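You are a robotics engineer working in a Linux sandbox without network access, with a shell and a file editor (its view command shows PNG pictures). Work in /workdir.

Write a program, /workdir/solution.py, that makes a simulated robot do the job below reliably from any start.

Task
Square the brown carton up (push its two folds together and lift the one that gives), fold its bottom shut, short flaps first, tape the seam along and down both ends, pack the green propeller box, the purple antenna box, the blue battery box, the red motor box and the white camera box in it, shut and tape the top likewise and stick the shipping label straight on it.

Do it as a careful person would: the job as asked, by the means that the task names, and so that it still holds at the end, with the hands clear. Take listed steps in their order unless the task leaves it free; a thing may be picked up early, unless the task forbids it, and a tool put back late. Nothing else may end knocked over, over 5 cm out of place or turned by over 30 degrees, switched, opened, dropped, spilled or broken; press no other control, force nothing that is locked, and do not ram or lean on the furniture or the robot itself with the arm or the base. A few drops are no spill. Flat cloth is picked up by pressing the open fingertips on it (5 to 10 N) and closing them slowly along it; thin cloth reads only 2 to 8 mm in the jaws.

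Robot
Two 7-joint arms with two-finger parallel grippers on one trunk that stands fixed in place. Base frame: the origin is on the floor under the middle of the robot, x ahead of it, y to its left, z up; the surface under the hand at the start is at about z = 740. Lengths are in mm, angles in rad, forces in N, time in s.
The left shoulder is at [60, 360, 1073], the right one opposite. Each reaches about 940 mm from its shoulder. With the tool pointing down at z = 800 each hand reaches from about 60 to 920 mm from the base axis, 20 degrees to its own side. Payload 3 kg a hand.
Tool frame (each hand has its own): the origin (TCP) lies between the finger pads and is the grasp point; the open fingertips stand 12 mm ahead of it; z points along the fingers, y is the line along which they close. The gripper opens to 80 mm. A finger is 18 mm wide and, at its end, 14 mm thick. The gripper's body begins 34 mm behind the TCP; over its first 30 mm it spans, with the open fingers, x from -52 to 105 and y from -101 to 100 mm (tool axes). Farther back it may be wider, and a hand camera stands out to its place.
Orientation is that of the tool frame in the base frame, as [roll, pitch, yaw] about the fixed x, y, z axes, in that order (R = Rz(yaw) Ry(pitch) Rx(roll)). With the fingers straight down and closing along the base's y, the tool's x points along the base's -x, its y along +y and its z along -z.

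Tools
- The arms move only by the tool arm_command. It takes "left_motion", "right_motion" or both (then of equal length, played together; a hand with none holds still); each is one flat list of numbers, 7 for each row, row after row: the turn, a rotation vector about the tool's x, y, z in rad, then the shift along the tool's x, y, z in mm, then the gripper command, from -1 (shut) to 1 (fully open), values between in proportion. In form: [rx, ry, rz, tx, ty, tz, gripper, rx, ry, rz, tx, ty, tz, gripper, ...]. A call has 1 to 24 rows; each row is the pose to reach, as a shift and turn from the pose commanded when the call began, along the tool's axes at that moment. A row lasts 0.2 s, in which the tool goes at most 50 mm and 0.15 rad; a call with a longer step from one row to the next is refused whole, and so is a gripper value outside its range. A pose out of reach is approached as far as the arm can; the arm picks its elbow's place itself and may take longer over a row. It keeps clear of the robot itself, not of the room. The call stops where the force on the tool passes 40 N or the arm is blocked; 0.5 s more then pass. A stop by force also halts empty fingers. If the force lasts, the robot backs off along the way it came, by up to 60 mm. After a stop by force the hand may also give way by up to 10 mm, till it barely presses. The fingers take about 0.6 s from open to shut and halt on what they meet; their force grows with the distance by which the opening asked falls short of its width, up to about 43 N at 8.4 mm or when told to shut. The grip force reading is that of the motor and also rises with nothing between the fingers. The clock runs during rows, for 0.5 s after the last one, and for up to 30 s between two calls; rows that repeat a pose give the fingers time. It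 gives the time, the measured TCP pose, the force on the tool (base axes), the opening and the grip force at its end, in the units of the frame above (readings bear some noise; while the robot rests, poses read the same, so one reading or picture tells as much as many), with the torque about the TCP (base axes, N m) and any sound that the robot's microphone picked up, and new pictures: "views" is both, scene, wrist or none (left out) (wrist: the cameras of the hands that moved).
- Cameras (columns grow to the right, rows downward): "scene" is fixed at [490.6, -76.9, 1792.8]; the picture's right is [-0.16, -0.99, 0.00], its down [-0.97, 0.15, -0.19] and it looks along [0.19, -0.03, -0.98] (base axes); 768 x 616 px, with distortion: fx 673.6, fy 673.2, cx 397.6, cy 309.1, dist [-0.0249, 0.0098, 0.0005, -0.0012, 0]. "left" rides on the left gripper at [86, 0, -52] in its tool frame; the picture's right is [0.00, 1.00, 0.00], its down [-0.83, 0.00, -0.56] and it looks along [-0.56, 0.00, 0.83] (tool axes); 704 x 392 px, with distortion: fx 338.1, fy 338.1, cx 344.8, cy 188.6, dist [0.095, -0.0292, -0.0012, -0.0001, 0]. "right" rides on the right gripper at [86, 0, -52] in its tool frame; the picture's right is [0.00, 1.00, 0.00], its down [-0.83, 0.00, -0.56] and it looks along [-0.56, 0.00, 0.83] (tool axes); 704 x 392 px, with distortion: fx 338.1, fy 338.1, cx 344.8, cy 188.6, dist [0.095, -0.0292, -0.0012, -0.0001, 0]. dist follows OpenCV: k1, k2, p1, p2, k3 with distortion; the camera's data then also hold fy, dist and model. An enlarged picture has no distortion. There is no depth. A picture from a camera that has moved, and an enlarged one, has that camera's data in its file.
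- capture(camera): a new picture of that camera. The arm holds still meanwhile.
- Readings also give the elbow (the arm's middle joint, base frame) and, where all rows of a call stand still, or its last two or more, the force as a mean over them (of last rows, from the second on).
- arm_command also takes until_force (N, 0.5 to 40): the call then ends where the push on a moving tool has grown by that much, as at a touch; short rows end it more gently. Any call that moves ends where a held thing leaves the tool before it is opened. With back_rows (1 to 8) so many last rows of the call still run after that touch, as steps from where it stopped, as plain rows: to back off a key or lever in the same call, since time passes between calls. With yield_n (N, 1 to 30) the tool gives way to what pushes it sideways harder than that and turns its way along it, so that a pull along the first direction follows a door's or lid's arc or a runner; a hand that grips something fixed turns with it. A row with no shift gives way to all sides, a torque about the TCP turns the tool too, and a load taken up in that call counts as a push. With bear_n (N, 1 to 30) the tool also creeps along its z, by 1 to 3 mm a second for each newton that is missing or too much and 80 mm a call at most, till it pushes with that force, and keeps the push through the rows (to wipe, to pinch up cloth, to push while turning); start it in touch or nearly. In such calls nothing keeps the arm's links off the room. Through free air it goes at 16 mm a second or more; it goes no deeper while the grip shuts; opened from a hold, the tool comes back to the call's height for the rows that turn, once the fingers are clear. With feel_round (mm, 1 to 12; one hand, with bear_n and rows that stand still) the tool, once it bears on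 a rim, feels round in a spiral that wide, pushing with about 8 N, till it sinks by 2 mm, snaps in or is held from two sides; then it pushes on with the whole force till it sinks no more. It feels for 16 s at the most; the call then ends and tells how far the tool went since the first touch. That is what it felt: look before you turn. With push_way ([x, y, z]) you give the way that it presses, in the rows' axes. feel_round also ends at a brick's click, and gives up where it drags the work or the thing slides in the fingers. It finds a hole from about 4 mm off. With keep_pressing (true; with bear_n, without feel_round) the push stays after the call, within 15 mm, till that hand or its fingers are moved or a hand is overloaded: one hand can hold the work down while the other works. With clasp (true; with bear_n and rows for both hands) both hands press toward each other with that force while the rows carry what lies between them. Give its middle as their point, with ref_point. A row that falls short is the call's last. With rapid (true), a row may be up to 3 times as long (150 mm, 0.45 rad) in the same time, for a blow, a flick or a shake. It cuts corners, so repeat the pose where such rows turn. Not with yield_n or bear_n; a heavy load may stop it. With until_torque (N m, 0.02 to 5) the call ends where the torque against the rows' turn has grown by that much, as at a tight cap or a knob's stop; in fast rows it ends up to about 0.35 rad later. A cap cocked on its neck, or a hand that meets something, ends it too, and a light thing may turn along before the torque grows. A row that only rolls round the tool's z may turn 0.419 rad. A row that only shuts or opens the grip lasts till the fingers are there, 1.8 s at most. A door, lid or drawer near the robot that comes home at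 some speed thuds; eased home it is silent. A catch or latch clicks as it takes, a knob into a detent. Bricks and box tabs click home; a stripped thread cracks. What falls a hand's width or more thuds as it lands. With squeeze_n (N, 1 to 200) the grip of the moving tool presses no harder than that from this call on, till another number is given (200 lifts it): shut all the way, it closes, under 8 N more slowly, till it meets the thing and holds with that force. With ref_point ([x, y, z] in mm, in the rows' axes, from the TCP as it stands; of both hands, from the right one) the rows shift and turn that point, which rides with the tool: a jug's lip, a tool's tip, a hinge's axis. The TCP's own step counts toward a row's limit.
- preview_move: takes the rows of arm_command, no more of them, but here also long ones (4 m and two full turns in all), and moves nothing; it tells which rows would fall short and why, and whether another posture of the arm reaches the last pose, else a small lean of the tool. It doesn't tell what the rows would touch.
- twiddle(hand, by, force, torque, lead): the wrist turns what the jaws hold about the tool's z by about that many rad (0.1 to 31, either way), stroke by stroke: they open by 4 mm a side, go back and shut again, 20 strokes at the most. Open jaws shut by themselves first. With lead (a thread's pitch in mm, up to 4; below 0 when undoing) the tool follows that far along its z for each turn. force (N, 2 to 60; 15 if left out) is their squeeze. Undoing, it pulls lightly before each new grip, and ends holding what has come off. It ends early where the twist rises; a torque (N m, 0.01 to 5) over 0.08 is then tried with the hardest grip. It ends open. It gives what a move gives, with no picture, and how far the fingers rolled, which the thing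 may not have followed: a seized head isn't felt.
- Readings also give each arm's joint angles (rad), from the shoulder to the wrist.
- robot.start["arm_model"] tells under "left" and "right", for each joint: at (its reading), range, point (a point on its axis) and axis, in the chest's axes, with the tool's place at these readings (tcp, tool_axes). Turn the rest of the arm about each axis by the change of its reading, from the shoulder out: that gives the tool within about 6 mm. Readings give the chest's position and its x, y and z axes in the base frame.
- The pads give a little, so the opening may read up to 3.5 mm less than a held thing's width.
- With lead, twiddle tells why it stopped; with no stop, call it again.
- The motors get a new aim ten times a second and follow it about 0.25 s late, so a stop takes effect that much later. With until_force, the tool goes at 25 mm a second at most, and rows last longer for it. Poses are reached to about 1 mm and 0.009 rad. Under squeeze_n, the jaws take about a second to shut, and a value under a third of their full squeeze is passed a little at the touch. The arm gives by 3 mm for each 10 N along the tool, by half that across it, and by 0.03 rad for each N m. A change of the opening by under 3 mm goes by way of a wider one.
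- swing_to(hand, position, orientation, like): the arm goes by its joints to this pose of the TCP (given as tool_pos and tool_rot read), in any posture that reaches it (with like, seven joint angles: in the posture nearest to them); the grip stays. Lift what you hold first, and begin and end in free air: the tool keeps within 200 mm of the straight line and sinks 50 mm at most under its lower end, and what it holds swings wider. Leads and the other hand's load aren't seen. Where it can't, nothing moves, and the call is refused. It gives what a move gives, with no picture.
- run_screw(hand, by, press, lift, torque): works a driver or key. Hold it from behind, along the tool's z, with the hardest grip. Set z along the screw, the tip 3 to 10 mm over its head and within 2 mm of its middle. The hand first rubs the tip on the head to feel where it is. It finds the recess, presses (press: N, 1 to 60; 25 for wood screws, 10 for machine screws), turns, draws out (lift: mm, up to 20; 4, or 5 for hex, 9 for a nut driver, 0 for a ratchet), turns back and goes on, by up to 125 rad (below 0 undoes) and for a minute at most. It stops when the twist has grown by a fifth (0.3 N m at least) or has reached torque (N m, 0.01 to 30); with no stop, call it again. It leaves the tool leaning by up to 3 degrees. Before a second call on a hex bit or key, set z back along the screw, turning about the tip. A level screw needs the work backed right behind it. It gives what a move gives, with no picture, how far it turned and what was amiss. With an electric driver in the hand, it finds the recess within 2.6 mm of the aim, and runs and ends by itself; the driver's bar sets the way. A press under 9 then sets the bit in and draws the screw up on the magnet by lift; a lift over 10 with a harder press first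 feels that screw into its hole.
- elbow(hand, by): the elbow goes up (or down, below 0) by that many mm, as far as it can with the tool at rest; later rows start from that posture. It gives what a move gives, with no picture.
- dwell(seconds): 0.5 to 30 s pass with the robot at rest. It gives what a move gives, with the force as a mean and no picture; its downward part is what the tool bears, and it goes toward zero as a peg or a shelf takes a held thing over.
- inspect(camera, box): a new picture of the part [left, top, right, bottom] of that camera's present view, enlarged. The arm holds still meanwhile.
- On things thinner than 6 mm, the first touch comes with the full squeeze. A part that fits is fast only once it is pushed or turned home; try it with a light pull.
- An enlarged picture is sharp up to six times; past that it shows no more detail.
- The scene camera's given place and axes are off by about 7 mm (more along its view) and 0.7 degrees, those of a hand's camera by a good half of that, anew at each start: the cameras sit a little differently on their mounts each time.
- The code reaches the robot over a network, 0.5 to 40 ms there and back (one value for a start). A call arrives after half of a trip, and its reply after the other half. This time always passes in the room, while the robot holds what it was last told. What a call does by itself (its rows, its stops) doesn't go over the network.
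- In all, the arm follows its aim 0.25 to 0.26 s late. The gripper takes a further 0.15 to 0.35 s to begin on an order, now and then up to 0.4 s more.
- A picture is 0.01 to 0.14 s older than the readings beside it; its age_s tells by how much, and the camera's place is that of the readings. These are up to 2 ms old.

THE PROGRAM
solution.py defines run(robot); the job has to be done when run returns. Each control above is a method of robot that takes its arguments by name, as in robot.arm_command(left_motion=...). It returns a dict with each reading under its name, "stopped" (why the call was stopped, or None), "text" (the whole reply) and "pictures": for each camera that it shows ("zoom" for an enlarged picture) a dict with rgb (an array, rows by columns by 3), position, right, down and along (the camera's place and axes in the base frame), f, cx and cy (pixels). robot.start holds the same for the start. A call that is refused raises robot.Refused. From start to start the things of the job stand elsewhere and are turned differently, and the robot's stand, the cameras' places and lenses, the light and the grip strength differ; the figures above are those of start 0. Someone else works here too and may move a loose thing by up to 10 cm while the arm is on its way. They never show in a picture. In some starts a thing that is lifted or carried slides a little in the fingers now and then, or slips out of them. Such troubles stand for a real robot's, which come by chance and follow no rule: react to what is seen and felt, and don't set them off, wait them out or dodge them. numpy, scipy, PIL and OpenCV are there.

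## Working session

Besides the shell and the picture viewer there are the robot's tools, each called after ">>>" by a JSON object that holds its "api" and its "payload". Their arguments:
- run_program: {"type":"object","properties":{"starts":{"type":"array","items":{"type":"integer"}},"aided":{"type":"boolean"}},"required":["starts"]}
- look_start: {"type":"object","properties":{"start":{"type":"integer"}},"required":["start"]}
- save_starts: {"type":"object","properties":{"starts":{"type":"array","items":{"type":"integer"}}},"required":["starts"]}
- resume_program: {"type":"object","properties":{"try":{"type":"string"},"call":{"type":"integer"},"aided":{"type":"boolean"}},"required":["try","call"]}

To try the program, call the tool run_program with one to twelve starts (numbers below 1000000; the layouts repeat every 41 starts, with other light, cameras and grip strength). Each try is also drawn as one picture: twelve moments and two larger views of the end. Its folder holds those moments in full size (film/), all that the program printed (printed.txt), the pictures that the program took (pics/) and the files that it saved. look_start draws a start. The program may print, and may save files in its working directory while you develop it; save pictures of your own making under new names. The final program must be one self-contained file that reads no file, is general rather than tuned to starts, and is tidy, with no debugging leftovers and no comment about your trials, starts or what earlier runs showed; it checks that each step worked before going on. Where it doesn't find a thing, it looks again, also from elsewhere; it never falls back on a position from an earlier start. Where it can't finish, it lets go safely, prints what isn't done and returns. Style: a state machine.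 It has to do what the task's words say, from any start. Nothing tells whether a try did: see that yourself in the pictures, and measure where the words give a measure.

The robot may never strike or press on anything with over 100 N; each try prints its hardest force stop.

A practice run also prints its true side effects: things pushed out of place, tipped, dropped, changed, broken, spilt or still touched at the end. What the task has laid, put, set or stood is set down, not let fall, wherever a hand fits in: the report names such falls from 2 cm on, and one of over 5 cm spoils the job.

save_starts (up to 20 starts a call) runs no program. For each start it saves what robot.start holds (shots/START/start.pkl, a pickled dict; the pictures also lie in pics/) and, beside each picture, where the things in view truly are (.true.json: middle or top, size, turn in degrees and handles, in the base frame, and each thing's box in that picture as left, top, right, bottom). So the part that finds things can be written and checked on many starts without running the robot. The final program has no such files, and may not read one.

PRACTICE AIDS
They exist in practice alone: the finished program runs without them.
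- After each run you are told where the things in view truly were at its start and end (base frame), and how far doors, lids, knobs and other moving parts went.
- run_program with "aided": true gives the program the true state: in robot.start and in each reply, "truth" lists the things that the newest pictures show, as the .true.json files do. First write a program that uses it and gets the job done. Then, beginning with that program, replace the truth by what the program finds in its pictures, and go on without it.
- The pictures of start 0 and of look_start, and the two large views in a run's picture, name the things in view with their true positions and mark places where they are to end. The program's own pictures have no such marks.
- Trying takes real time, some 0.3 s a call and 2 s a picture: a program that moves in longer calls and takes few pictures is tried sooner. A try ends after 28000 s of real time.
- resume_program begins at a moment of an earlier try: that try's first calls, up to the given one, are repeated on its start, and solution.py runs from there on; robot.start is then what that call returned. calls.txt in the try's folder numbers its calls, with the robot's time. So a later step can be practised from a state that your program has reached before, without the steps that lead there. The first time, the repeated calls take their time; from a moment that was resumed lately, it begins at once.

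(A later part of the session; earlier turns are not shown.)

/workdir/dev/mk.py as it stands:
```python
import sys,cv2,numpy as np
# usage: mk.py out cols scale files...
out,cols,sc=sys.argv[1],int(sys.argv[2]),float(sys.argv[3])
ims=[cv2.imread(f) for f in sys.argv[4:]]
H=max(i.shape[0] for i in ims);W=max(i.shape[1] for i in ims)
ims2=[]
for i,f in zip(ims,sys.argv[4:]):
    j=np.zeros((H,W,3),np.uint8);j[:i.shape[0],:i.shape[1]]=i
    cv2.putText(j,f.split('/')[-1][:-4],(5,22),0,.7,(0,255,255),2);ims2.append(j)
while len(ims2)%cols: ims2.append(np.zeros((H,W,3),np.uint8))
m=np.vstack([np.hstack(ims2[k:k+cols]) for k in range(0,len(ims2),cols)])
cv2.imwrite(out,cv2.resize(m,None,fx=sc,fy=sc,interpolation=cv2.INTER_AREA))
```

>>> {"api": "run_program", "payload": {"starts": [277,278,280,282,283,285,251,255,260,262,265,266]}}

```text
start 277: the program ran to its end; ended at 921 s after 503 calls; force stops 0; side effects: none; picture: runs/087_start277/film.png
truly, at the start (base frame, mm): brown carton middle [672.0, -116.0, 742.0], turned -85.0 degrees; green propeller box middle [709.0, 156.0, 752.0], turned -63.0 degrees; brown carton inside top [628.0, -120.0, 818.0], turned -85.0 degrees; purple antenna box middle [578.0, 215.0, 753.0], turned -142.0 degrees; blue battery box middle [656.0, 60.0, 756.0], turned -13.0 degrees; red motor box middle [482.0, 29.0, 757.0], turned -170.0 degrees; white camera box middle [587.0, 88.0, 756.0], turned -160.0 degrees; shipping label middle [843.0, 138.0, 815.0], turned -84.0 degrees; brown carton left bottom flap middle [585.0, -94.0, 748.0], turned to 0.0 degrees (shut 90.0, open 0.0); brown carton front bottom flap middle [584.0, -125.0, 742.0], turned to 0.0 degrees (shut 90.0, open 0.0); folded orange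 t-shirt middle [685.0, 403.0, 792.0], turned -90.0 degrees; brown carton back bottom flap middle [598.0, -274.0, 751.0], turned to 0.0 degrees (shut 90.0, open 0.0); folded orange t-shirt middle [685.0, 398.0, 771.0], turned -89.0 degrees; brown carton left wall middle [670.0, -86.0, 748.0], turned to 2.0 degrees (shut 90.0, open 0.0); brown carton right bottom flap middle [605.0, -303.0, 744.0], turned to -0.0 degrees (shut 90.0, open 0.0); folded orange t-shirt middle [685.0, 403.0, 750.0], turned -91.0 degrees
truly, at the end (base frame, mm): brown carton middle [474.0, -53.0, 792.0], turned 32.0 degrees; shipping label middle [497.0, -83.0, 845.0], turned -58.0 degrees; folded orange t-shirt middle [685.0, 403.0, 792.0], turned -90.0 degrees; folded orange t-shirt middle [685.0, 398.0, 771.0], turned -89.0 degrees; red tape gun middle [688.0, -502.0, 769.0], turned 11.0 degrees; folded orange t-shirt middle [685.0, 403.0, 750.0], turned -91.0 degrees
truly, parts that move: brown carton left bottom flap turns from 90 (shut) to 0 (open) degrees: 0 at the start, 0 to 172 on the way, 89.7 at the end; brown carton front bottom flap turns from 90 (shut) to 0 (open) degrees: 0 at the start, 0 to 90.4 on the way, 90 at the end; brown carton back bottom flap turns from 90 (shut) to 0 (open) degrees: 0 at the start, -0.4 to 90.4 on the way, 90 at the end; brown carton left wall turns from 90 (shut) to 0 (open) degrees: 2 at the start, 2 to 103 on the way, 87.4 at the end; brown carton right bottom flap turns from 90 (shut) to 0 (open) degrees: -0 at the start, -0 to 172 on the way, 89.7 at the end; brown carton back wall turns from 90 (shut) to 0 (open) degrees: 178 at the start, 77 to 178 on the way, 92.6 at the end; brown carton right wall turns from 90 (shut) to 0 (open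) degrees: 2 at the start, 2 to 103 on the way, 87.4 at the end; brown carton left top flap turns from 90 (shut) to 0 (open) degrees: 0 at the start, 0 to 90.7 on the way, 89.8 at the end
The job is done.
end t 921 calls 503

start 278: the program ran to its end; ended at 937 s after 494 calls; force stops 0; side effects: none; picture: runs/087_start278/film.png
truly, at the start (base frame, mm): brown carton middle [674.0, -224.0, 742.0], turned -90.0 degrees; green propeller box middle [746.0, 134.0, 752.0], turned -65.0 degrees; brown carton inside top [630.0, -224.0, 818.0], turned -90.0 degrees; purple antenna box middle [889.0, -97.0, 753.0], turned 127.0 degrees; blue battery box middle [791.0, -4.0, 756.0], turned 56.0 degrees; red motor box middle [660.0, 40.0, 757.0], turned 112.0 degrees; white camera box middle [799.0, -88.0, 756.0], turned -174.0 degrees; shipping label middle [899.0, 79.0, 815.0], turned -71.0 degrees; brown carton left bottom flap middle [589.0, -194.0, 748.0], turned to 0.0 degrees (shut 90.0, open 0.0); brown carton front bottom flap middle [586.0, -224.0, 742.0], turned to 0.0 degrees (shut 90.0, open 0.0); brown carton back bottom flap middle [587.0, -374.0, 751.0], turned to 0.0 degrees (shut 90.0, open 0.0); brown carton left wall middle [674.0, -194.0, 748.0], turned to 2.0 degrees (shut 90.0, open 0.0); brown carton back wall middle [675.0, -374.0, 751.0], turned to 178.0 degrees (shut 90.0, open 0.0); folded orange t-shirt middle [785.0, 353.0, 792.0], turned -90.0 degrees; brown carton left top flap middle [759.0, -193.0, 748.0], turned to 0.0 degrees (shut 90.0, open 0.0); folded orange t-shirt middle [785.0, 348.0, 771.0], turned -89.0 degrees
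truly, at the end (base frame, mm): brown carton middle [511.0, -79.0, 792.0], turned 29.0 degrees; shipping label middle [532.0, -110.0, 845.0], turned -61.0 degrees; folded orange t-shirt middle [785.0, 353.0, 792.0], turned -90.0 degrees
truly, parts that move: brown carton left bottom flap turns from 90 (shut) to 0 (open) degrees: 0 at the start, 0 to 172 on the way, 89.7 at the end; brown carton front bottom flap turns from 90 (shut) to 0 (open) degrees: 0 at the start, 0 to 90.5 on the way, 90 at the end; brown carton back bottom flap turns from 90 (shut) to 0 (open) degrees: 0 at the start, -0.1 to 90.5 on the way, 90 at the end; brown carton left wall turns from 90 (shut) to 0 (open) degrees: 2 at the start, 2 to 104.5 on the way, 87.4 at the end; brown carton back wall turns from 90 (shut) to 0 (open) degrees: 178 at the start, 75.5 to 178 on the way, 92.6 at the end; brown carton left top flap turns from 90 (shut) to 0 (open) degrees: 0 at the start, 0 to 91 on the way, 89.7 at the end; brown carton right bottom flap turns from 90 (shut) to 0 (open) degrees: -0 at the start, -0 to 172 on the way, 89.8 at the end; brown carton right wall turns from 90 (shut) to 0 (open) degrees: 2 at the start, 2 to 104.5 on the way, 87.4 at the end
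The job is done.
end t 936 calls 494

start 280: the program ran to its end; ended at 901 s after 489 calls; force stops 0; side effects: purple antenna box was let fall 2 cm into its place; picture: runs/087_start280/film.png
truly, at the start (base frame, mm): green propeller box middle [548.0, 125.0, 752.0], turned -108.0 degrees; brown carton inside top [656.0, -185.0, 818.0], turned -146.0 degrees; purple antenna box middle [724.0, 96.0, 753.0], turned -107.0 degrees; blue battery box middle [560.0, -34.0, 756.0], turned -15.0 degrees; red motor box middle [746.0, -33.0, 757.0], turned 90.0 degrees; white camera box middle [667.0, -3.0, 756.0], turned -94.0 degrees; shipping label middle [848.0, 24.0, 815.0], turned -70.0 degrees; brown carton back bottom flap middle [508.0, -233.0, 751.0], turned to 0.0 degrees (shut 90.0, open 0.0); brown carton right bottom flap middle [485.0, -253.0, 744.0], turned to -0.0 degrees (shut 90.0, open 0.0); brown carton back wall middle [558.0, -306.0, 751.0], turned to 178.0 degrees (shut 90.0, open 0.0); brown carton right wall middle [533.0, -323.0, 744.0], turned to 2.0 degrees (shut 90.0, open 0.0); folded orange t-shirt middle [735.0, 303.0, 792.0], turned -90.0 degrees; brown carton back top flap middle [608.0, -379.0, 751.0], turned to 0.0 degrees (shut 90.0, open 0.0); brown carton right top flap middle [581.0, -393.0, 744.0], turned to -0.0 degrees (shut 90.0, open 0.0); folded orange t-shirt middle [735.0, 298.0, 771.0], turned -89.0 degrees; folded orange t-shirt middle [735.0, 304.0, 750.0], turned -91.0 degrees
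truly, at the end (base frame, mm): brown carton middle [492.0, -150.0, 792.0], turned 29.0 degrees; shipping label middle [514.0, -180.0, 845.0], turned -61.0 degrees; brown carton back top flap middle [554.0, -248.0, 843.0], turned to 89.7 degrees (shut 90.0, open 0.0); brown carton left top flap middle [471.0, -248.0, 839.0], turned to 89.7 degrees (shut 90.0, open 0.0); folded orange t-shirt middle [735.0, 303.0, 792.0], turned -90.0 degrees; brown carton back wall middle [572.0, -282.0, 792.0], turned to 92.6 degrees (shut 90.0, open 0.0); red tape gun middle [758.0, -607.0, 769.0], turned 3.0 degrees; folded orange t-shirt middle [735.0, 298.0, 771.0], turned -89.0 degrees
truly, parts that move: brown carton back bottom flap turns from 90 (shut) to 0 (open) degrees: 0 at the start, -0.3 to 90.3 on the way, 90 at the end; brown carton right bottom flap turns from 90 (shut) to 0 (open) degrees: -0 at the start, -0 to 172 on the way, 89.7 at the end; brown carton back wall turns from 90 (shut) to 0 (open) degrees: 178 at the start, 74.8 to 178 on the way, 92.6 at the end; brown carton right wall turns from 90 (shut) to 0 (open) degrees: 2 at the start, 2 to 105.2 on the way, 87.4 at the end; brown carton back top flap turns from 90 (shut) to 0 (open) degrees: 0 at the start, -87.5 to 90.3 on the way, 89.7 at the end; brown carton right top flap turns from 90 (shut) to 0 (open) degrees: -0 at the start, -0 to 90.8 on the way, 89.8 at the end; brown carton front bottom flap turns from 90 (shut) to 0 (open) degrees: 0 at the start, 0 to 90.4 on the way, 90 at the end; brown carton front top flap turns from 90 (shut) to 0 (open) degrees: 0 at the start, -87.7 to 90.1 on the way, 90.1 at the end
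The job is done.
end t 901 calls 489

start 282: the program ran to its end; ended at 1054 s after 581 calls; force stops 0; side effects: green propeller box was let fall 2 cm into its place; picture: runs/087_start282/film.png
truly, at the start (base frame, mm): brown carton middle [578.0, -248.0, 742.0], turned -100.0 degrees; green propeller box middle [650.0, -68.0, 752.0], turned 1.0 degrees; brown carton inside top [534.0, -240.0, 818.0], turned -100.0 degrees; purple antenna box middle [509.0, 56.0, 753.0], turned -69.0 degrees; blue battery box middle [776.0, 61.0, 756.0], turned -94.0 degrees; red motor box middle [495.0, -44.0, 757.0], turned -112.0 degrees; white camera box middle [571.0, -34.0, 756.0], turned 56.0 degrees; shipping label middle [755.0, -51.0, 815.0], turned -84.0 degrees; brown carton back bottom flap middle [466.0, -381.0, 751.0], turned to 0.0 degrees (shut 90.0, open 0.0); brown carton back wall middle [553.0, -396.0, 751.0], turned to 178.0 degrees (shut 90.0, open 0.0); brown carton front bottom flap middle [491.0, -233.0, 742.0], turned to 0.0 degrees (shut 90.0, open 0.0); brown carton left bottom flap middle [500.0, -204.0, 748.0], turned to 0.0 degrees (shut 90.0, open 0.0); brown carton left wall middle [583.0, -218.0, 748.0], turned to 2.0 degrees (shut 90.0, open 0.0); brown carton back top flap middle [641.0, -411.0, 751.0], turned to 0.0 degrees (shut 90.0, open 0.0); brown carton front top flap middle [666.0, -263.0, 742.0], turned to 0.0 degrees (shut 90.0, open 0.0); brown carton left top flap middle [667.0, -232.0, 748.0], turned to 0.0 degrees (shut 90.0, open 0.0)
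truly, at the end (base frame, mm): brown carton middle [485.0, -156.0, 792.0], turned 30.0 degrees; shipping label middle [514.0, -190.0, 845.0], turned -60.0 degrees; red tape gun middle [638.0, -654.0, 769.0], turned 9.0 degrees; folded orange t-shirt middle [635.0, 253.0, 792.0], turned -90.0 degrees; brown carton back top flap middle [548.0, -252.0, 843.0], turned to 89.8 degrees (shut 90.0, open 0.0); brown carton left top flap middle [466.0, -253.0, 839.0], turned to 89.9 degrees (shut 90.0, open 0.0); brown carton back wall middle [567.0, -285.0, 792.0], turned to 92.6 degrees (shut 90.0, open 0.0); folded orange t-shirt middle [635.0, 248.0, 771.0], turned -89.0 degrees; brown carton left wall middle [434.0, -274.0, 792.0], turned to 87.4 degrees (shut 90.0, open 0.0)
truly, parts that move: brown carton back bottom flap turns from 90 (shut) to 0 (open) degrees: 0 at the start, -0.3 to 90.4 on the way, 90 at the end; brown carton back wall turns from 90 (shut) to 0 (open) degrees: 178 at the start, 80.9 to 178 on the way, 92.6 at the end; brown carton front bottom flap turns from 90 (shut) to 0 (open) degrees: 0 at the start, 0 to 90.4 on the way, 90 at the end; brown carton left bottom flap turns from 90 (shut) to 0 (open) degrees: 0 at the start, 0 to 172 on the way, 89.7 at the end; brown carton left wall turns from 90 (shut) to 0 (open) degrees: 2 at the start, 2 to 99.1 on the way, 87.4 at the end; brown carton back top flap turns from 90 (shut) to 0 (open) degrees: 0 at the start, -89.2 to 90.3 on the way, 89.8 at the end; brown carton front top flap turns from 90 (shut) to 0 (open) degrees: 0 at the start, -88 to 90.3 on the way, 90.2 at the end; brown carton left top flap turns from 90 (shut) to 0 (open) degrees: 0 at the start, 0 to 90 on the way, 89.9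 at the end
clear: stopped in row 4 (left hand): the held thing left the tool; the commanded pose is now the measured one
pack: stopped in row 15 (left hand): the held thing left the tool; the commanded pose is now the measured one
The job is done.
end t 1054 calls 581

start 283: the program ran to its end; ended at 971 s after 537 calls; force stops 0; side effects: green propeller box was let fall 2 cm into its place; purple antenna box was let fall 2 cm into its place; picture: runs/087_start283/film.png
truly, at the start (base frame, mm): brown carton middle [644.0, -162.0, 742.0], turned -88.0 degrees; green propeller box middle [648.0, 47.0, 752.0], turned -76.0 degrees; brown carton inside top [599.0, -164.0, 818.0], turned -88.0 degrees; purple antenna box middle [533.0, 85.0, 753.0], turned -13.0 degrees; blue battery box middle [654.0, 171.0, 756.0], turned -142.0 degrees; red motor box middle [533.0, -17.0, 757.0], turned -173.0 degrees; white camera box middle [462.0, 56.0, 756.0], turned 119.0 degrees; shipping label middle [790.0, 50.0, 815.0], turned -74.0 degrees; brown carton back bottom flap middle [560.0, -315.0, 751.0], turned to 0.0 degrees (shut 90.0, open 0.0); brown carton front bottom flap middle [555.0, -166.0, 742.0], turned to 0.0 degrees (shut 90.0, open 0.0); brown carton left bottom flap middle [558.0, -135.0, 748.0], turned to 0.0 degrees (shut 90.0, open 0.0); folded orange t-shirt middle [635.0, 353.0, 792.0], turned -90.0 degrees; brown carton back wall middle [649.0, -312.0, 751.0], turned to 178.0 degrees (shut 90.0, open 0.0); folded orange t-shirt middle [635.0, 348.0, 771.0], turned -89.0 degrees; brown carton left wall middle [643.0, -132.0, 748.0], turned to 2.0 degrees (shut 90.0, open 0.0); folded orange t-shirt middle [635.0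, 354.0, 750.0], turned -91.0 degrees
truly, at the end (base frame, mm): brown carton middle [504.0, -123.0, 792.0], turned 29.0 degrees; shipping label middle [521.0, -159.0, 845.0], turned -62.0 degrees; folded orange t-shirt middle [635.0, 353.0, 792.0], turned -90.0 degrees; red tape gun middle [618.0, -485.0, 769.0], turned 5.0 degrees; folded orange t-shirt middle [635.0, 348.0, 771.0], turned -89.0 degrees; folded orange t-shirt middle [635.0, 354.0, 750.0], turned -91.0 degrees
truly, parts that move: brown carton back bottom flap turns from 90 (shut) to 0 (open) degrees: 0 at the start, 0 to 90.4 on the way, 90 at the end; brown carton front bottom flap turns from 90 (shut) to 0 (open) degrees: 0 at the start, 0 to 90.4 on the way, 90 at the end; brown carton left bottom flap turns from 90 (shut) to 0 (open) degrees: 0 at the start, 0 to 172 on the way, 89.7 at the end; brown carton back wall turns from 90 (shut) to 0 (open) degrees: 178 at the start, 74.5 to 178 on the way, 92.6 at the end; brown carton left wall turns from 90 (shut) to 0 (open) degrees: 2 at the start, 2 to 105.5 on the way, 87.4 at the end; brown carton right bottom flap turns from 90 (shut) to 0 (open) degrees: -0 at the start, -0 to 172 on the way, 89.7 at the end; brown carton back top flap turns from 90 (shut) to 0 (open) degrees: 0 at the start, -84.7 to 90.3 on the way, 89.7 at the end; brown carton left top flap turns from 90 (shut) to 0 (open) degrees: 0 at the start, 0 to 90.1 on the way, 89.7 at the end
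The job is done.
end t 971 calls 536

start 285: the program ran to its end; ended at 984 s after 521 calls; force stops 0; side effects: green propeller box was let fall 2 cm into its place; picture: runs/087_start285/film.png
truly, at the start (base frame, mm): brown carton middle [563.0, -178.0, 742.0], turned -87.0 degrees; green propeller box middle [547.0, 46.0, 752.0], turned 76.0 degrees; brown carton inside top [519.0, -180.0, 818.0], turned -87.0 degrees; purple antenna box middle [724.0, 121.0, 753.0], turned 120.0 degrees; blue battery box middle [714.0, 3.0, 756.0], turned -103.0 degrees; red motor box middle [795.0, -121.0, 757.0], turned -123.0 degrees; white camera box middle [569.0, 125.0, 756.0], turned 158.0 degrees; shipping label middle [798.0, 10.0, 815.0], turned -89.0 degrees; brown carton back wall middle [572.0, -328.0, 751.0], turned to 178.0 degrees (shut 90.0, open 0.0); brown carton back top flap middle [660.0, -322.0, 751.0], turned to 0.0 degrees (shut 90.0, open 0.0); brown carton back bottom flap middle [483.0, -333.0, 751.0], turned to 0.0 degrees (shut 90.0, open 0.0); brown carton front top flap middle [652.0, -173.0, 742.0], turned to 0.0 degrees (shut 90.0, open 0.0); brown carton left wall middle [561.0, -148.0, 748.0], turned to 2.0 degrees (shut 90.0, open 0.0); brown carton left top flap middle [646.0, -143.0, 748.0], turned to 0.0 degrees (shut 90.0, open 0.0); brown carton front bottom flap middle [474.0, -183.0, 742.0], turned to 0.0 degrees (shut 90.0, open 0.0); red tape gun middle [629.0, -544.0, 769.0], turned -5.0 degrees
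truly, at the end (base frame, mm): brown carton middle [516.0, -105.0, 792.0], turned 29.0 degrees; shipping label middle [537.0, -140.0, 845.0], turned -61.0 degrees; red tape gun middle [630.0, -543.0, 769.0], turned -6.0 degrees; folded orange t-shirt middle [685.0, 303.0, 792.0], turned -90.0 degrees; folded orange t-shirt middle [685.0, 298.0, 771.0], turned -89.0 degrees; folded orange t-shirt middle [685.0, 304.0, 750.0], turned -91.0 degrees
truly, parts that move: brown carton back wall turns from 90 (shut) to 0 (open) degrees: 178 at the start, 75.8 to 178 on the way, 92.6 at the end; brown carton back top flap turns from 90 (shut) to 0 (open) degrees: 0 at the start, -87.1 to 90.1 on the way, 89.7 at the end; brown carton back bottom flap turns from 90 (shut) to 0 (open) degrees: 0 at the start, -0.2 to 90.4 on the way, 90 at the end; brown carton front top flap turns from 90 (shut) to 0 (open) degrees: 0 at the start, -87.6 to 90.1 on the way, 90 at the end; brown carton left wall turns from 90 (shut) to 0 (open) degrees: 2 at the start, 2 to 104.2 on the way, 87.4 at the end; brown carton left top flap turns from 90 (shut) to 0 (open) degrees: 0 at the start, 0 to 89.9 on the way, 89.7 at the end; brown carton front bottom flap turns from 90 (shut) to 0 (open) degrees: 0 at the start, 0 to 90.4 on the way, 90 at the end; brown carton right wall turns from 90 (shut) to 0 (open) degrees: 2 at the start, 2 to 104.2 on the way, 87.4 at the end
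The job is done.
end t 984 calls 521

start 251: the program ran to its end; ended at 898 s after 489 calls; force stops 0; side effects: none; picture: runs/087_start251/film.png
truly, at the start (base frame, mm): brown carton middle [700.0, -110.0, 742.0], turned -91.0 degrees; green propeller box middle [795.0, 134.0, 752.0], turned -75.0 degrees; brown carton inside top [656.0, -109.0, 818.0], turned -91.0 degrees; purple antenna box middle [669.0, 179.0, 753.0], turned -159.0 degrees; blue battery box middle [626.0, 76.0, 756.0], turned 52.0 degrees; red motor box middle [595.0, 190.0, 757.0], turned -119.0 degrees; white camera box middle [764.0, 53.0, 756.0], turned 95.0 degrees; shipping label middle [927.0, 133.0, 815.0], turned -55.0 degrees; brown carton front bottom flap middle [611.0, -108.0, 742.0], turned to 0.0 degrees (shut 90.0, open 0.0); brown carton back bottom flap middle [608.0, -258.0, 751.0], turned to 0.0 degrees (shut 90.0, open 0.0); brown carton left bottom flap middle [616.0, -78.0, 748.0], turned to 0.0 degrees (shut 90.0, open 0.0); brown carton right bottom flap middle [611.0, -288.0, 744.0], turned to -0.0 degrees (shut 90.0, open 0.0); brown carton left wall middle [701.0, -80.0, 748.0], turned to 2.0 degrees (shut 90.0, open 0.0); brown carton back wall middle [697.0, -260.0, 751.0], turned to 178.0 degrees (shut 90.0, open 0.0); folded orange t-shirt middle [785.0, 403.0, 792.0], turned -90.0 degrees; folded orange t-shirt middle [785.0, 398.0, 771.0], turned -89.0 degrees
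truly, at the end (base frame, mm): brown carton middle [520.0, -5.0, 792.0], turned 30.0 degrees; shipping label middle [546.0, -35.0, 845.0], turned -60.0 degrees; folded orange t-shirt middle [785.0, 403.0, 792.0], turned -90.0 degrees; red tape gun middle [718.0, -459.0, 769.0], turned -5.0 degrees; folded orange t-shirt middle [785.0, 398.0, 771.0], turned -89.0 degrees
truly, parts that move: brown carton front bottom flap turns from 90 (shut) to 0 (open) degrees: 0 at the start, 0 to 90.4 on the way, 90 at the end; brown carton back bottom flap turns from 90 (shut) to 0 (open) degrees: 0 at the start, -0.1 to 90.4 on the way, 90 at the end; brown carton left bottom flap turns from 90 (shut) to 0 (open) degrees: 0 at the start, 0 to 172 on the way, 89.7 at the end; brown carton right bottom flap turns from 90 (shut) to 0 (open) degrees: -0 at the start, -0 to 172 on the way, 89.7 at the end; brown carton left wall turns from 90 (shut) to 0 (open) degrees: 2 at the start, 2 to 105.8 on the way, 87.4 at the end; brown carton back wall turns from 90 (shut) to 0 (open) degrees: 178 at the start, 74.2 to 178 on the way, 92.6 at the end; brown carton right wall turns from 90 (shut) to 0 (open) degrees: 2 at the start, 2 to 105.8 on the way, 87.4 at the end; brown carton left top flap turns from 90 (shut) to 0 (open) degrees: 0 at the start, 0 to 91.7 on the way, 89.8 at the end
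stick: the left hand fell 214 mm short
The job is done.
end t 898 calls 489

start 255: the program ran to its end; ended at 932 s after 505 calls; force stops 0; side effects: none; picture: runs/087_start255/film.png
truly, at the start (base frame, mm): brown carton middle [713.0, -180.0, 742.0], turned -83.0 degrees; green propeller box middle [527.0, -60.0, 752.0], turned 106.0 degrees; brown carton inside top [669.0, -185.0, 818.0], turned -83.0 degrees; purple antenna box middle [641.0, 121.0, 753.0], turned -100.0 degrees; blue battery box middle [685.0, -21.0, 756.0], turned -94.0 degrees; red motor box middle [622.0, 43.0, 757.0], turned -76.0 degrees; white camera box middle [540.0, 78.0, 756.0], turned -10.0 degrees; shipping label middle [801.0, 53.0, 815.0], turned -88.0 degrees; folded orange t-shirt middle [685.0, 303.0, 792.0], turned -90.0 degrees; folded orange t-shirt middle [685.0, 298.0, 771.0], turned -89.0 degrees; brown carton back bottom flap middle [642.0, -339.0, 751.0], turned to 0.0 degrees (shut 90.0, open 0.0); folded orange t-shirt middle [685.0, 303.0, 750.0], turned -91.0 degrees; brown carton front bottom flap middle [625.0, -190.0, 742.0], turned to 0.0 degrees (shut 90.0, open 0.0); brown carton left bottom flap middle [625.0, -160.0, 748.0], turned to 0.0 degrees (shut 90.0, open 0.0); brown carton back wall middle [730.0, -329.0, 751.0], turned to 178.0 degrees (shut 90.0, open 0.0); brown carton left wall middle [710.0, -150.0, 748.0], turned to 2.0 degrees (shut 90.0, open 0.0)
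truly, at the end (base frame, mm): brown carton middle [511.0, -99.0, 792.0], turned 29.0 degrees; shipping label middle [529.0, -131.0, 845.0], turned -60.0 degrees; red tape gun middle [680.0, -589.0, 769.0], turned 1.0 degrees; folded orange t-shirt middle [685.0, 303.0, 792.0], turned -90.0 degrees; folded orange t-shirt middle [685.0, 298.0, 771.0], turned -89.0 degrees; folded orange t-shirt middle [685.0, 303.0, 750.0], turned -91.0 degrees
truly, parts that move: brown carton back bottom flap turns from 90 (shut) to 0 (open) degrees: 0 at the start, -0.3 to 90.4 on the way, 90 at the end; brown carton front bottom flap turns from 90 (shut) to 0 (open) degrees: 0 at the start, 0 to 90.4 on the way, 90 at the end; brown carton left bottom flap turns from 90 (shut) to 0 (open) degrees: 0 at the start, 0 to 172 on the way, 89.7 at the end; brown carton back wall turns from 90 (shut) to 0 (open) degrees: 178 at the start, 76.5 to 178 on the way, 92.6 at the end; brown carton left wall turns from 90 (shut) to 0 (open) degrees: 2 at the start, 2 to 103.5 on the way, 87.4 at the end; brown carton right bottom flap turns from 90 (shut) to 0 (open) degrees: -0 at the start, -0 to 172 on the way, 89.7 at the end; brown carton right wall turns from 90 (shut) to 0 (open) degrees: 2 at the start, 2 to 103.5 on the way, 87.4 at the end; brown carton left top flap turns from 90 (shut) to 0 (open) degrees: 0 at the start, 0 to 91 on the way, 89.7 at the end
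The job is done.
end t 932 calls 505

start 260: the program ran to its end; ended at 990 s after 554 calls; force stops 0; side effects: green propeller box was let fall 2 cm into its place; picture: runs/087_start260/film.png
truly, at the start (base frame, mm): brown carton middle [568.0, -263.0, 742.0], turned -139.0 degrees; green propeller box middle [635.0, 88.0, 752.0], turned -80.0 degrees; brown carton inside top [539.0, -230.0, 818.0], turned -139.0 degrees; purple antenna box middle [524.0, 56.0, 753.0], turned -32.0 degrees; blue battery box middle [707.0, -23.0, 756.0], turned -68.0 degrees; red motor box middle [609.0, -56.0, 757.0], turned -15.0 degrees; white camera box middle [521.0, -37.0, 756.0], turned -23.0 degrees; shipping label middle [824.0, 92.0, 815.0], turned -104.0 degrees; brown carton left bottom flap middle [535.0, -180.0, 748.0], turned to 0.0 degrees (shut 90.0, open 0.0); brown carton front bottom flap middle [510.0, -197.0, 742.0], turned to 0.0 degrees (shut 90.0, open 0.0); brown carton back bottom flap middle [397.0, -296.0, 751.0], turned to 0.0 degrees (shut 90.0, open 0.0); brown carton left wall middle [591.0, -243.0, 748.0], turned to 2.0 degrees (shut 90.0, open 0.0); brown carton back wall middle [456.0, -362.0, 751.0], turned to 178.0 degrees (shut 90.0, open 0.0); brown carton right bottom flap middle [377.0, -319.0, 744.0], turned to -0.0 degrees (shut 90.0, open 0.0); brown carton right wall middle [433.0, -383.0, 744.0], turned to 2.0 degrees (shut 90.0, open 0.0); brown carton left top flap middle [647.0, -307.0, 748.0], turned to 0.0 degrees (shut 90.0, open 0.0)
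truly, at the end (base frame, mm): brown carton middle [513.0, -72.0, 792.0], turned 30.0 degrees; shipping label middle [539.0, -101.0, 845.0], turned -60.0 degrees; folded orange t-shirt middle [685.0, 354.0, 750.0], turned -91.0 degrees
truly, parts that move: brown carton left bottom flap turns from 90 (shut) to 0 (open) degrees: 0 at the start, 0 to 172 on the way, 89.7 at the end; brown carton front bottom flap turns from 90 (shut) to 0 (open) degrees: 0 at the start, -1.4 to 90.4 on the way, 90 at the end; brown carton back bottom flap turns from 90 (shut) to 0 (open) degrees: 0 at the start, -1.4 to 90.4 on the way, 90 at the end; brown carton left wall turns from 90 (shut) to 0 (open) degrees: 2 at the start, 2 to 100.9 on the way, 87.4 at the end; brown carton back wall turns from 90 (shut) to 0 (open) degrees: 178 at the start, 79.1 to 178 on the way, 92.6 at the end; brown carton right bottom flap turns from 90 (shut) to 0 (open) degrees: -0 at the start, -0 to 172 on the way, 89.7 at the end; brown carton right wall turns from 90 (shut) to 0 (open) degrees: 2 at the start, 2 to 100.9 on the way, 87.4 at the end; brown carton left top flap turns from 90 (shut) to 0 (open) degrees: 0 at the start, 0 to 91.1 on the way, 89.7 at the end
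pack: stopped in row 3 (left hand): the held thing left the tool; the commanded pose is now the measured one
pack: stopped in row 9 (left hand): the held thing left the tool; the commanded pose is now the measured one
The job is done.
end t 990 calls 552

start 262: the program ran to its end; ended at 965 s after 530 calls; force stops 0; side effects: green propeller box was let fall 2 cm into its place; purple antenna box was let fall 2 cm into its place; picture: runs/087_start262/film.png
truly, at the start (base frame, mm): brown carton middle [604.0, -143.0, 742.0], turned -73.0 degrees; green propeller box middle [695.0, 103.0, 752.0], turned -94.0 degrees; brown carton inside top [561.0, -156.0, 818.0], turned -73.0 degrees; purple antenna box middle [676.0, 160.0, 753.0], turned -95.0 degrees; blue battery box middle [649.0, 18.0, 756.0], turned -81.0 degrees; red motor box middle [588.0, 163.0, 757.0], turned 167.0 degrees; white camera box middle [529.0, 67.0, 756.0], turned -104.0 degrees; shipping label middle [827.0, 113.0, 815.0], turned -102.0 degrees; brown carton back bottom flap middle [562.0, -312.0, 751.0], turned to 0.0 degrees (shut 90.0, open 0.0); brown carton front bottom flap middle [519.0, -169.0, 742.0], turned to 0.0 degrees (shut 90.0, open 0.0); brown carton back wall middle [647.0, -287.0, 751.0], turned to 178.0 degrees (shut 90.0, open 0.0); brown carton left bottom flap middle [514.0, -139.0, 748.0], turned to 0.0 degrees (shut 90.0, open 0.0); folded orange t-shirt middle [685.0, 353.0, 792.0], turned -90.0 degrees; brown carton left wall middle [595.0, -114.0, 748.0], turned to 2.0 degrees (shut 90.0, open 0.0); folded orange t-shirt middle [685.0, 348.0, 771.0], turned -89.0 degrees; brown carton back top flap middle [732.0, -262.0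, 751.0], turned to 0.0 degrees (shut 90.0, open 0.0)
truly, at the end (base frame, mm): brown carton middle [486.0, -63.0, 792.0], turned 33.0 degrees; shipping label middle [513.0, -91.0, 845.0], turned -57.0 degrees; red tape gun middle [641.0, -536.0, 769.0], turned 16.0 degrees; folded orange t-shirt middle [685.0, 353.0, 792.0], turned -90.0 degrees; folded orange t-shirt middle [685.0, 348.0, 771.0], turned -89.0 degrees; folded orange t-shirt middle [685.0, 353.0, 750.0], turned -91.0 degrees
truly, parts that move: brown carton back bottom flap turns from 90 (shut) to 0 (open) degrees: 0 at the start, -0.2 to 90.4 on the way, 90 at the end; brown carton front bottom flap turns from 90 (shut) to 0 (open) degrees: 0 at the start, 0 to 90.4 on the way, 90 at the end; brown carton back wall turns from 90 (shut) to 0 (open) degrees: 178 at the start, 74.6 to 178 on the way, 92.6 at the end; brown carton left bottom flap turns from 90 (shut) to 0 (open) degrees: 0 at the start, 0 to 172 on the way, 89.7 at the end; brown carton left wall turns from 90 (shut) to 0 (open) degrees: 2 at the start, 2 to 105.4 on the way, 87.4 at the end; brown carton back top flap turns from 90 (shut) to 0 (open) degrees: 0 at the start, -86.3 to 90.1 on the way, 89.7 at the end; brown carton right bottom flap turns from 90 (shut) to 0 (open) degrees: -0 at the start, -0 to 172 on the way, 89.7 at the end; brown carton right wall turns from 90 (shut) to 0 (open) degrees: 2 at the start, 2 to 105.4 on the way, 87.4 at the end
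The job is done.
end t 965 calls 530

start 265: the program ran to its end; ended at 1163 s after 614 calls; force stops 0; side effects: green propeller box was let fall 2 cm into its place; picture: runs/087_start265/film.png
truly, at the start (base frame, mm): brown carton middle [576.0, -207.0, 742.0], turned -66.0 degrees; green propeller box middle [616.0, 9.0, 752.0], turned -25.0 degrees; brown carton inside top [536.0, -226.0, 818.0], turned -66.0 degrees; purple antenna box middle [683.0, 130.0, 753.0], turned -109.0 degrees; blue battery box middle [740.0, -18.0, 756.0], turned -12.0 degrees; red motor box middle [481.0, -16.0, 757.0], turned -159.0 degrees; white camera box middle [583.0, 123.0, 756.0], turned 114.0 degrees; shipping label middle [815.0, 1.0, 815.0], turned -87.0 degrees; folded orange t-shirt middle [685.0, 303.0, 792.0], turned -90.0 degrees; folded orange t-shirt middle [685.0, 298.0, 771.0], turned -89.0 degrees; brown carton back bottom flap middle [556.0, -380.0, 751.0], turned to 0.0 degrees (shut 90.0, open 0.0); folded orange t-shirt middle [685.0, 303.0, 750.0], turned -91.0 degrees; brown carton front bottom flap middle [495.0, -243.0, 742.0], turned to 0.0 degrees (shut 90.0, open 0.0); brown carton left bottom flap middle [487.0, -214.0, 748.0], turned to 0.0 degrees (shut 90.0, open 0.0); label feeder middle [848.0, 3.0, 777.0], turned -87.0 degrees; brown carton back wall middle [637.0, -344.0, 751.0], turned to 178.0 degrees (shut 90.0, open 0.0)
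truly, at the end (base frame, mm): brown carton middle [492.0, -128.0, 792.0], turned 32.0 degrees; shipping label middle [516.0, -160.0, 845.0], turned -58.0 degrees; red tape gun middle [648.0, -533.0, 769.0], turned 0.0 degrees; folded orange t-shirt middle [685.0, 303.0, 792.0], turned -90.0 degrees; folded orange t-shirt middle [685.0, 298.0, 771.0], turned -89.0 degrees; folded orange t-shirt middle [685.0, 303.0, 750.0], turned -91.0 degrees; brown carton left top flap middle [475.0, -226.0, 839.0], turned to 89.8 degrees (shut 90.0, open 0.0)
truly, parts that move: brown carton back bottom flap turns from 90 (shut) to 0 (open) degrees: 0 at the start, -0.3 to 90.4 on the way, 90 at the end; brown carton front bottom flap turns from 90 (shut) to 0 (open) degrees: 0 at the start, 0 to 90.4 on the way, 90 at the end; brown carton left bottom flap turns from 90 (shut) to 0 (open) degrees: 0 at the start, 0 to 172 on the way, 89.7 at the end; brown carton back wall turns from 90 (shut) to 0 (open) degrees: 178 at the start, 76 to 178 on the way, 92.6 at the end; brown carton left wall turns from 90 (shut) to 0 (open) degrees: 2 at the start, 2 to 104 on the way, 87.4 at the end; brown carton right bottom flap turns from 90 (shut) to 0 (open) degrees: -0 at the start, -0 to 172 on the way, 89.7 at the end; brown carton right wall turns from 90 (shut) to 0 (open) degrees: 2 at the start, 2 to 104 on the way, 87.4 at the end; brown carton back top flap turns from 90 (shut) to 0 (open) degrees: 0 at the start, -86.2 to 90.3 on the way, 89.7 at the end
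clear: the fingers found nothing to press on
take_gun: stopped in row 9 (right hand): the held thing left the tool; the commanded pose is now the measured one
pack: stopped in row 13 (left hand): the held thing left the tool; the commanded pose is now the measured one
pack: stopped in row 4 (left hand): the held thing left the tool; the commanded pose is now the measured one
The job is done.
end t 1163 calls 614

start 266: the program ran to its end; ended at 918 s after 487 calls; force stops 0; side effects: none; picture: runs/087_start266/film.png
truly, at the start (base frame, mm): brown carton middle [690.0, -152.0, 742.0], turned -92.0 degrees; green propeller box middle [804.0, 122.0, 752.0], turned -178.0 degrees; brown carton inside top [646.0, -150.0, 818.0], turned -92.0 degrees; purple antenna box middle [680.0, 89.0, 753.0], turned -83.0 degrees; blue battery box middle [771.0, 11.0, 756.0], turned -92.0 degrees; red motor box middle [563.0, 6.0, 757.0], turned 91.0 degrees; white camera box middle [669.0, 180.0, 756.0], turned 171.0 degrees; shipping label middle [873.0, 104.0, 815.0], turned -83.0 degrees; brown carton back bottom flap middle [595.0, -298.0, 751.0], turned to 0.0 degrees (shut 90.0, open 0.0); brown carton back wall middle [684.0, -301.0, 751.0], turned to 178.0 degrees (shut 90.0, open 0.0); brown carton front bottom flap middle [601.0, -148.0, 742.0], turned to 0.0 degrees (shut 90.0, open 0.0); brown carton left bottom flap middle [606.0, -118.0, 748.0], turned to 0.0 degrees (shut 90.0, open 0.0); brown carton left wall middle [691.0, -122.0, 748.0], turned to 2.0 degrees (shut 90.0, open 0.0); brown carton back top flap middle [773.0, -305.0, 751.0], turned to 0.0 degrees (shut 90.0, open 0.0); brown carton front top flap middle [779.0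, -155.0, 742.0], turned to 0.0 degrees (shut 90.0, open 0.0); brown carton left top flap middle [776.0, -125.0, 748.0], turned to 0.0 degrees (shut 90.0, open 0.0)
truly, at the end (base frame, mm): brown carton middle [517.0, -91.0, 792.0], turned 27.0 degrees; shipping label middle [540.0, -125.0, 845.0], turned -64.0 degrees; red tape gun middle [755.0, -495.0, 769.0], turned 4.0 degrees; folded orange t-shirt middle [785.0, 353.0, 792.0], turned -90.0 degrees
truly, parts that move: brown carton back bottom flap turns from 90 (shut) to 0 (open) degrees: 0 at the start, -0.3 to 90.4 on the way, 90 at the end; brown carton back wall turns from 90 (shut) to 0 (open) degrees: 178 at the start, 78.8 to 178 on the way, 92.6 at the end; brown carton front bottom flap turns from 90 (shut) to 0 (open) degrees: 0 at the start, 0 to 90.4 on the way, 90 at the end; brown carton left bottom flap turns from 90 (shut) to 0 (open) degrees: 0 at the start, 0 to 172 on the way, 89.7 at the end; brown carton left wall turns from 90 (shut) to 0 (open) degrees: 2 at the start, 2 to 101.2 on the way, 87.4 at the end; brown carton back top flap turns from 90 (shut) to 0 (open) degrees: 0 at the start, -87.9 to 90.3 on the way, 89.7 at the end; brown carton front top flap turns from 90 (shut) to 0 (open) degrees: 0 at the start, -86.9 to 90.1 on the way, 90.1 at the end; brown carton left top flap turns from 90 (shut) to 0 (open) degrees: 0 at the start, 0 to 91.1 on the way, 89.8 at the end
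clear: the fingers shut to 0 mm instead of 28 mm
The job is done.
end t 918 calls 487
```

```bash
cd /workdir; export OMP_NUM_THREADS=1; python dev/mk.py /tmp/a.png 4 0.5 runs/087*/film/11_*; python dev/tails.py /tmp/b.png 087; awk '/STATE peel/{p=1} p' runs/087_start251/log.txt | grep -v "^     " | cut -c1-330 | sed -n 12,34p
```

```text
087_start251 inv 65/60 | upr 98/101
087_start255 inv 63/59 | upr 99/100
087_start260 inv 64/59 | upr 104/106
087_start262 inv 63/60 | upr 97/103
087_start265 inv 65/60 | upr 85/103
087_start266 inv 64/60 | upr 101/104
087_start277 inv 68/60 | upr 103/105
087_start278 inv 63/60 | upr 101/105
087_start280 inv 63/58 | upr 100/103
087_start282 inv 63/59 | upr 97/103
087_start283 inv 65/60 | upr 102/105
087_start285 inv 66/59 | upr 107/104
444 t815  peel:2493 | L [873.6, 94.9, 943.6] F[-0.6, -0.2, -0.4] o0.2 q[0.6, 1.04, -0.31, 1.03, -0.84, 0.8, 0.07]
445 t815 capture peel:2496>look:792>capture:785 left
STATE stick call 445 t 815
446 t817  stick:2503>travel:1833>travel:1382>rise:1355 | L [873.1, 96.2, 1038.8] F[-0.5, -1.2, -0.7] o0.2 q[0.59, 0.92, -0.29, 1.02, -0.8, 0.88, -0.06]
447 t822  stick:2503>travel:1833>travel:1387 | L [536.4, -37.3, 1005.8] F[-0.1, -0.3, 1.0] o0.2 q[0.97, 0.26, -0.13, 1.99, -0.88, 0.96, 0.37] | R [563.3, -322.1, 1022.8] F[-0.4, -0.2, 0.9] o80.1 q[0.45, 0.24, -0.78, 2.18, 1.23, 1.66, 0.69]
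448 t822 capture stick:2504>look:792>capture:785 left
449 t822 capture stick:2504>look:792>capture:785 right
450 t823  stick:2505 | L [540.0, -36.7, 948.6] F[-0.7, -1.7, 1.1] o0.2 q[0.96, 0.35, -0.14, 2.0, -0.94, 0.87, 0.45]
451 t828  stick:2506 | L [510.6, -53.7, 870.2] F[-0.1, 1.9, 5.5] o0.2 q[1.0, 0.49, -0.13, 2.0, -1.01, 0.82, 0.62]
452 t830  stick:2509 | (l F[-0.0, 2.0, 5.0]) | R [597.7, -34.9, 873.9] F[0.5, 0.2, -0.1] o4.6 q[0.75, 0.71, -0.51, 1.74, 1.22, 1.4, 0.71]
453 t832  stick:2510 | (l F[0.0, 2.0, 6.0]) | R [593.2, -30.4, 867.0] F[-0.5, 0.8, -0.7] o4.6 q[0.76, 0.71, -0.5, 1.74, 1.23, 1.39, 0.7]
454 t833  stick:2511 | (l F[0.0, 1.0, 4.0]) | R [593.2, -29.5, 859.7] F[-0.7, 0.1, 13.1] o4.5 q[0.75, 0.73, -0.49, 1.74, 1.24, 1.38, 0.69]
455 t837  stick:2512 | L [480.7, -70.5, 873.7] F[-0.1, -0.5, -0.8] o10.2 q[1.04, 0.47, -0.1, 2.02, -0.99, 0.86, 0.66] | (r F[-0.0, -0.0, 12.0])
456 t838  stick:2515 | L [467.9, -76.1, 965.3] F[-0.6, 0.3, -0.6] o10.2 q[1.04, 0.29, -0.06, 2.04, -0.9, 0.99, 0.52] | (r F[0.0, -2.0, 12.0]) TEXT left hand OOR: row 3 (row 3: the arm would meet the other arm; short by 9.0 mm and 0.0 rad)
TROUBLE stick OutOfReach('the left hand fell 214 mm short')
457 t840  let_go:2086>withdraw:2067>grip:1344 | R [593.6, -29.7, 859.9] F[0.3, -0.6, 0.5] o14.3 q[0.75, 0.73, -0.49, 1.74, 1.24, 1.38, 0.69]
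458 t841  let_go:2086>withdraw:2068 | R [602.1, -47.2, 880.1] F[-0.3, 0.0, 0.1] o14.3 q[0.72, 0.7, -0.51, 1.73, 1.19, 1.42, 0.71]
459 t842  let_go:2086>withdraw:2068 | L [463.1, -79.6, 975.3] F[0.0, 0.6, -0.5] o10.2 q[1.05, 0.27, -0.05, 2.03, -0.89, 1.01, 0.52] TEXT left hand OOR: row 1 (row 1: the arm would meet the other arm; short by 20.0 mm and 0.0 rad)
460 t843  let_go:2086>leave:2077>travel:1382>rise:1355 | R [600.6, -48.0, 1110.5] F[-0.2, 0.2, -0.3] o14.3 q[0.78, 0.38, -0.6, 1.64, 1.02, 1.62, 1.04]
461 t848  let_go:2086>leave:2077>travel:1387 | R [501.6, -580.6, 1105.7] F[0.6, -1.8, 0.4] o79.9 q[0.61, -0.35, -0.98, 2.18, -0.31, 1.18, -1.27]
462 t849  let_go:2086>leave:2077>travel:1382>rise:1355 | L [462.5, -80.7, 1110.0] F[0.7, 0.1, -1.4] o10.2 q[1.04, 0.11, -0.01, 1.92, -0.79, 1.22, 0.3]
463 t853  let_go:2086>leave:2077>travel:1387 | L [502.0, 478.8, 1111.3] F[0.0, -0.7, -0.2] o80.1 q[0.68, -0.46, -0.83, 2.28, -0.36, 1.21, -1.02]
STATE rub call 463 t 853
```

View /tmp/a.png

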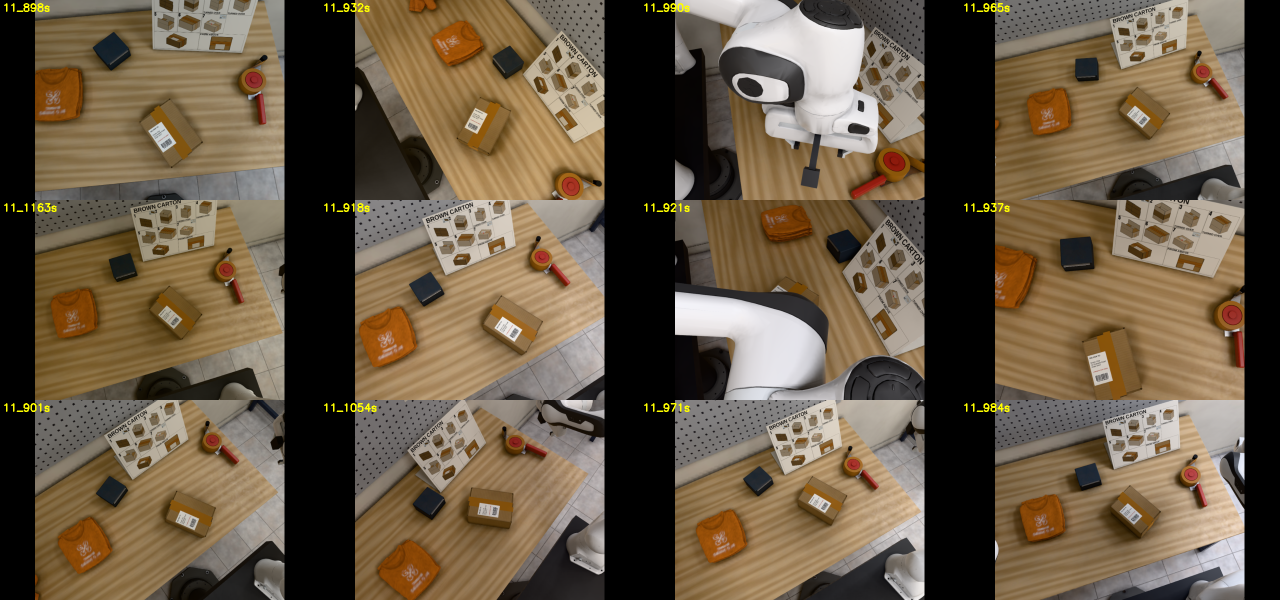

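```bash
cd /workdir; for r in 087_start265 087_start266 083_start269; do echo == $r; grep -a -B9 -A22 -m1 "TROUBLE clear" runs/$r/log.txt | grep -a "rec \|REC\|TROUBLE\|MOVE" | cut -c1-170; done; python dev/mk.py /tmp/a.png 2 0.8 $(for s in 260 277; do ls runs/087_start$s/pics/*.png | sort -t/ -k4 -n | tail -2; done)
```

```text
== 087_start265
   MOVE blue left dragged [743.0, -26.4, 786.4] [738.6, 133.6, 78.1] cpu 0.4
   REC blue True [740.5, -17.4, 77.9] err [999.0] cpu 0.1 true []
TROUBLE clear Trouble('the fingers found nothing to press on')
   MOVE blue left dragged [744.9, -27.4, 786.4] [740.5, 132.6, 77.9] cpu 0.4
   REC blue True [723.8, 32.4, 76.2] err [999.0] cpu 0.1 true []
   MOVE blue left dragged [724.3, 23.1, 786.4] [762.1, 124.8, 76.2] cpu 0.4
== 087_start266
   REC purple True [680.8, 89.5, 7.3] err [999.0] cpu 0.1 true []
TROUBLE clear Trouble('the fingers shut to 0 mm instead of 28 mm')
   MOVE purple left high [680.8, 89.5, 765.0] [683.0, 70.0, 45.0] cpu 0.2
   REC purple True [584.6, 94.9, 7.1] err [999.0] cpu 0.1 true []
   MOVE red left high [563.8, 7.9, 773.0] [508.0, 170.0, 0.0] cpu 0.5
   REC red True [563.1, 7.1, 1.1] err [999.0] cpu 0.1 true []
== 083_start269
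   REC green True [662.3, 88.4, 153.2] err [999.0] cpu 0.1 true []
TROUBLE clear Trouble('something is in the way of the fingers')
   MOVE green left high [662.3, 88.4, 763.0] [458.0, 175.0, 180.0] cpu 0.6
   REC green True [686.8, 38.0, 150.7] err [999.0] cpu 0.1 true []
   MOVE green left high [686.8, 38.0, 763.0] [458.0, 175.0, 180.0] cpu 0.8
   REC green True [685.5, 37.7, 150.7] err [999.0] cpu 0.1 true []
```

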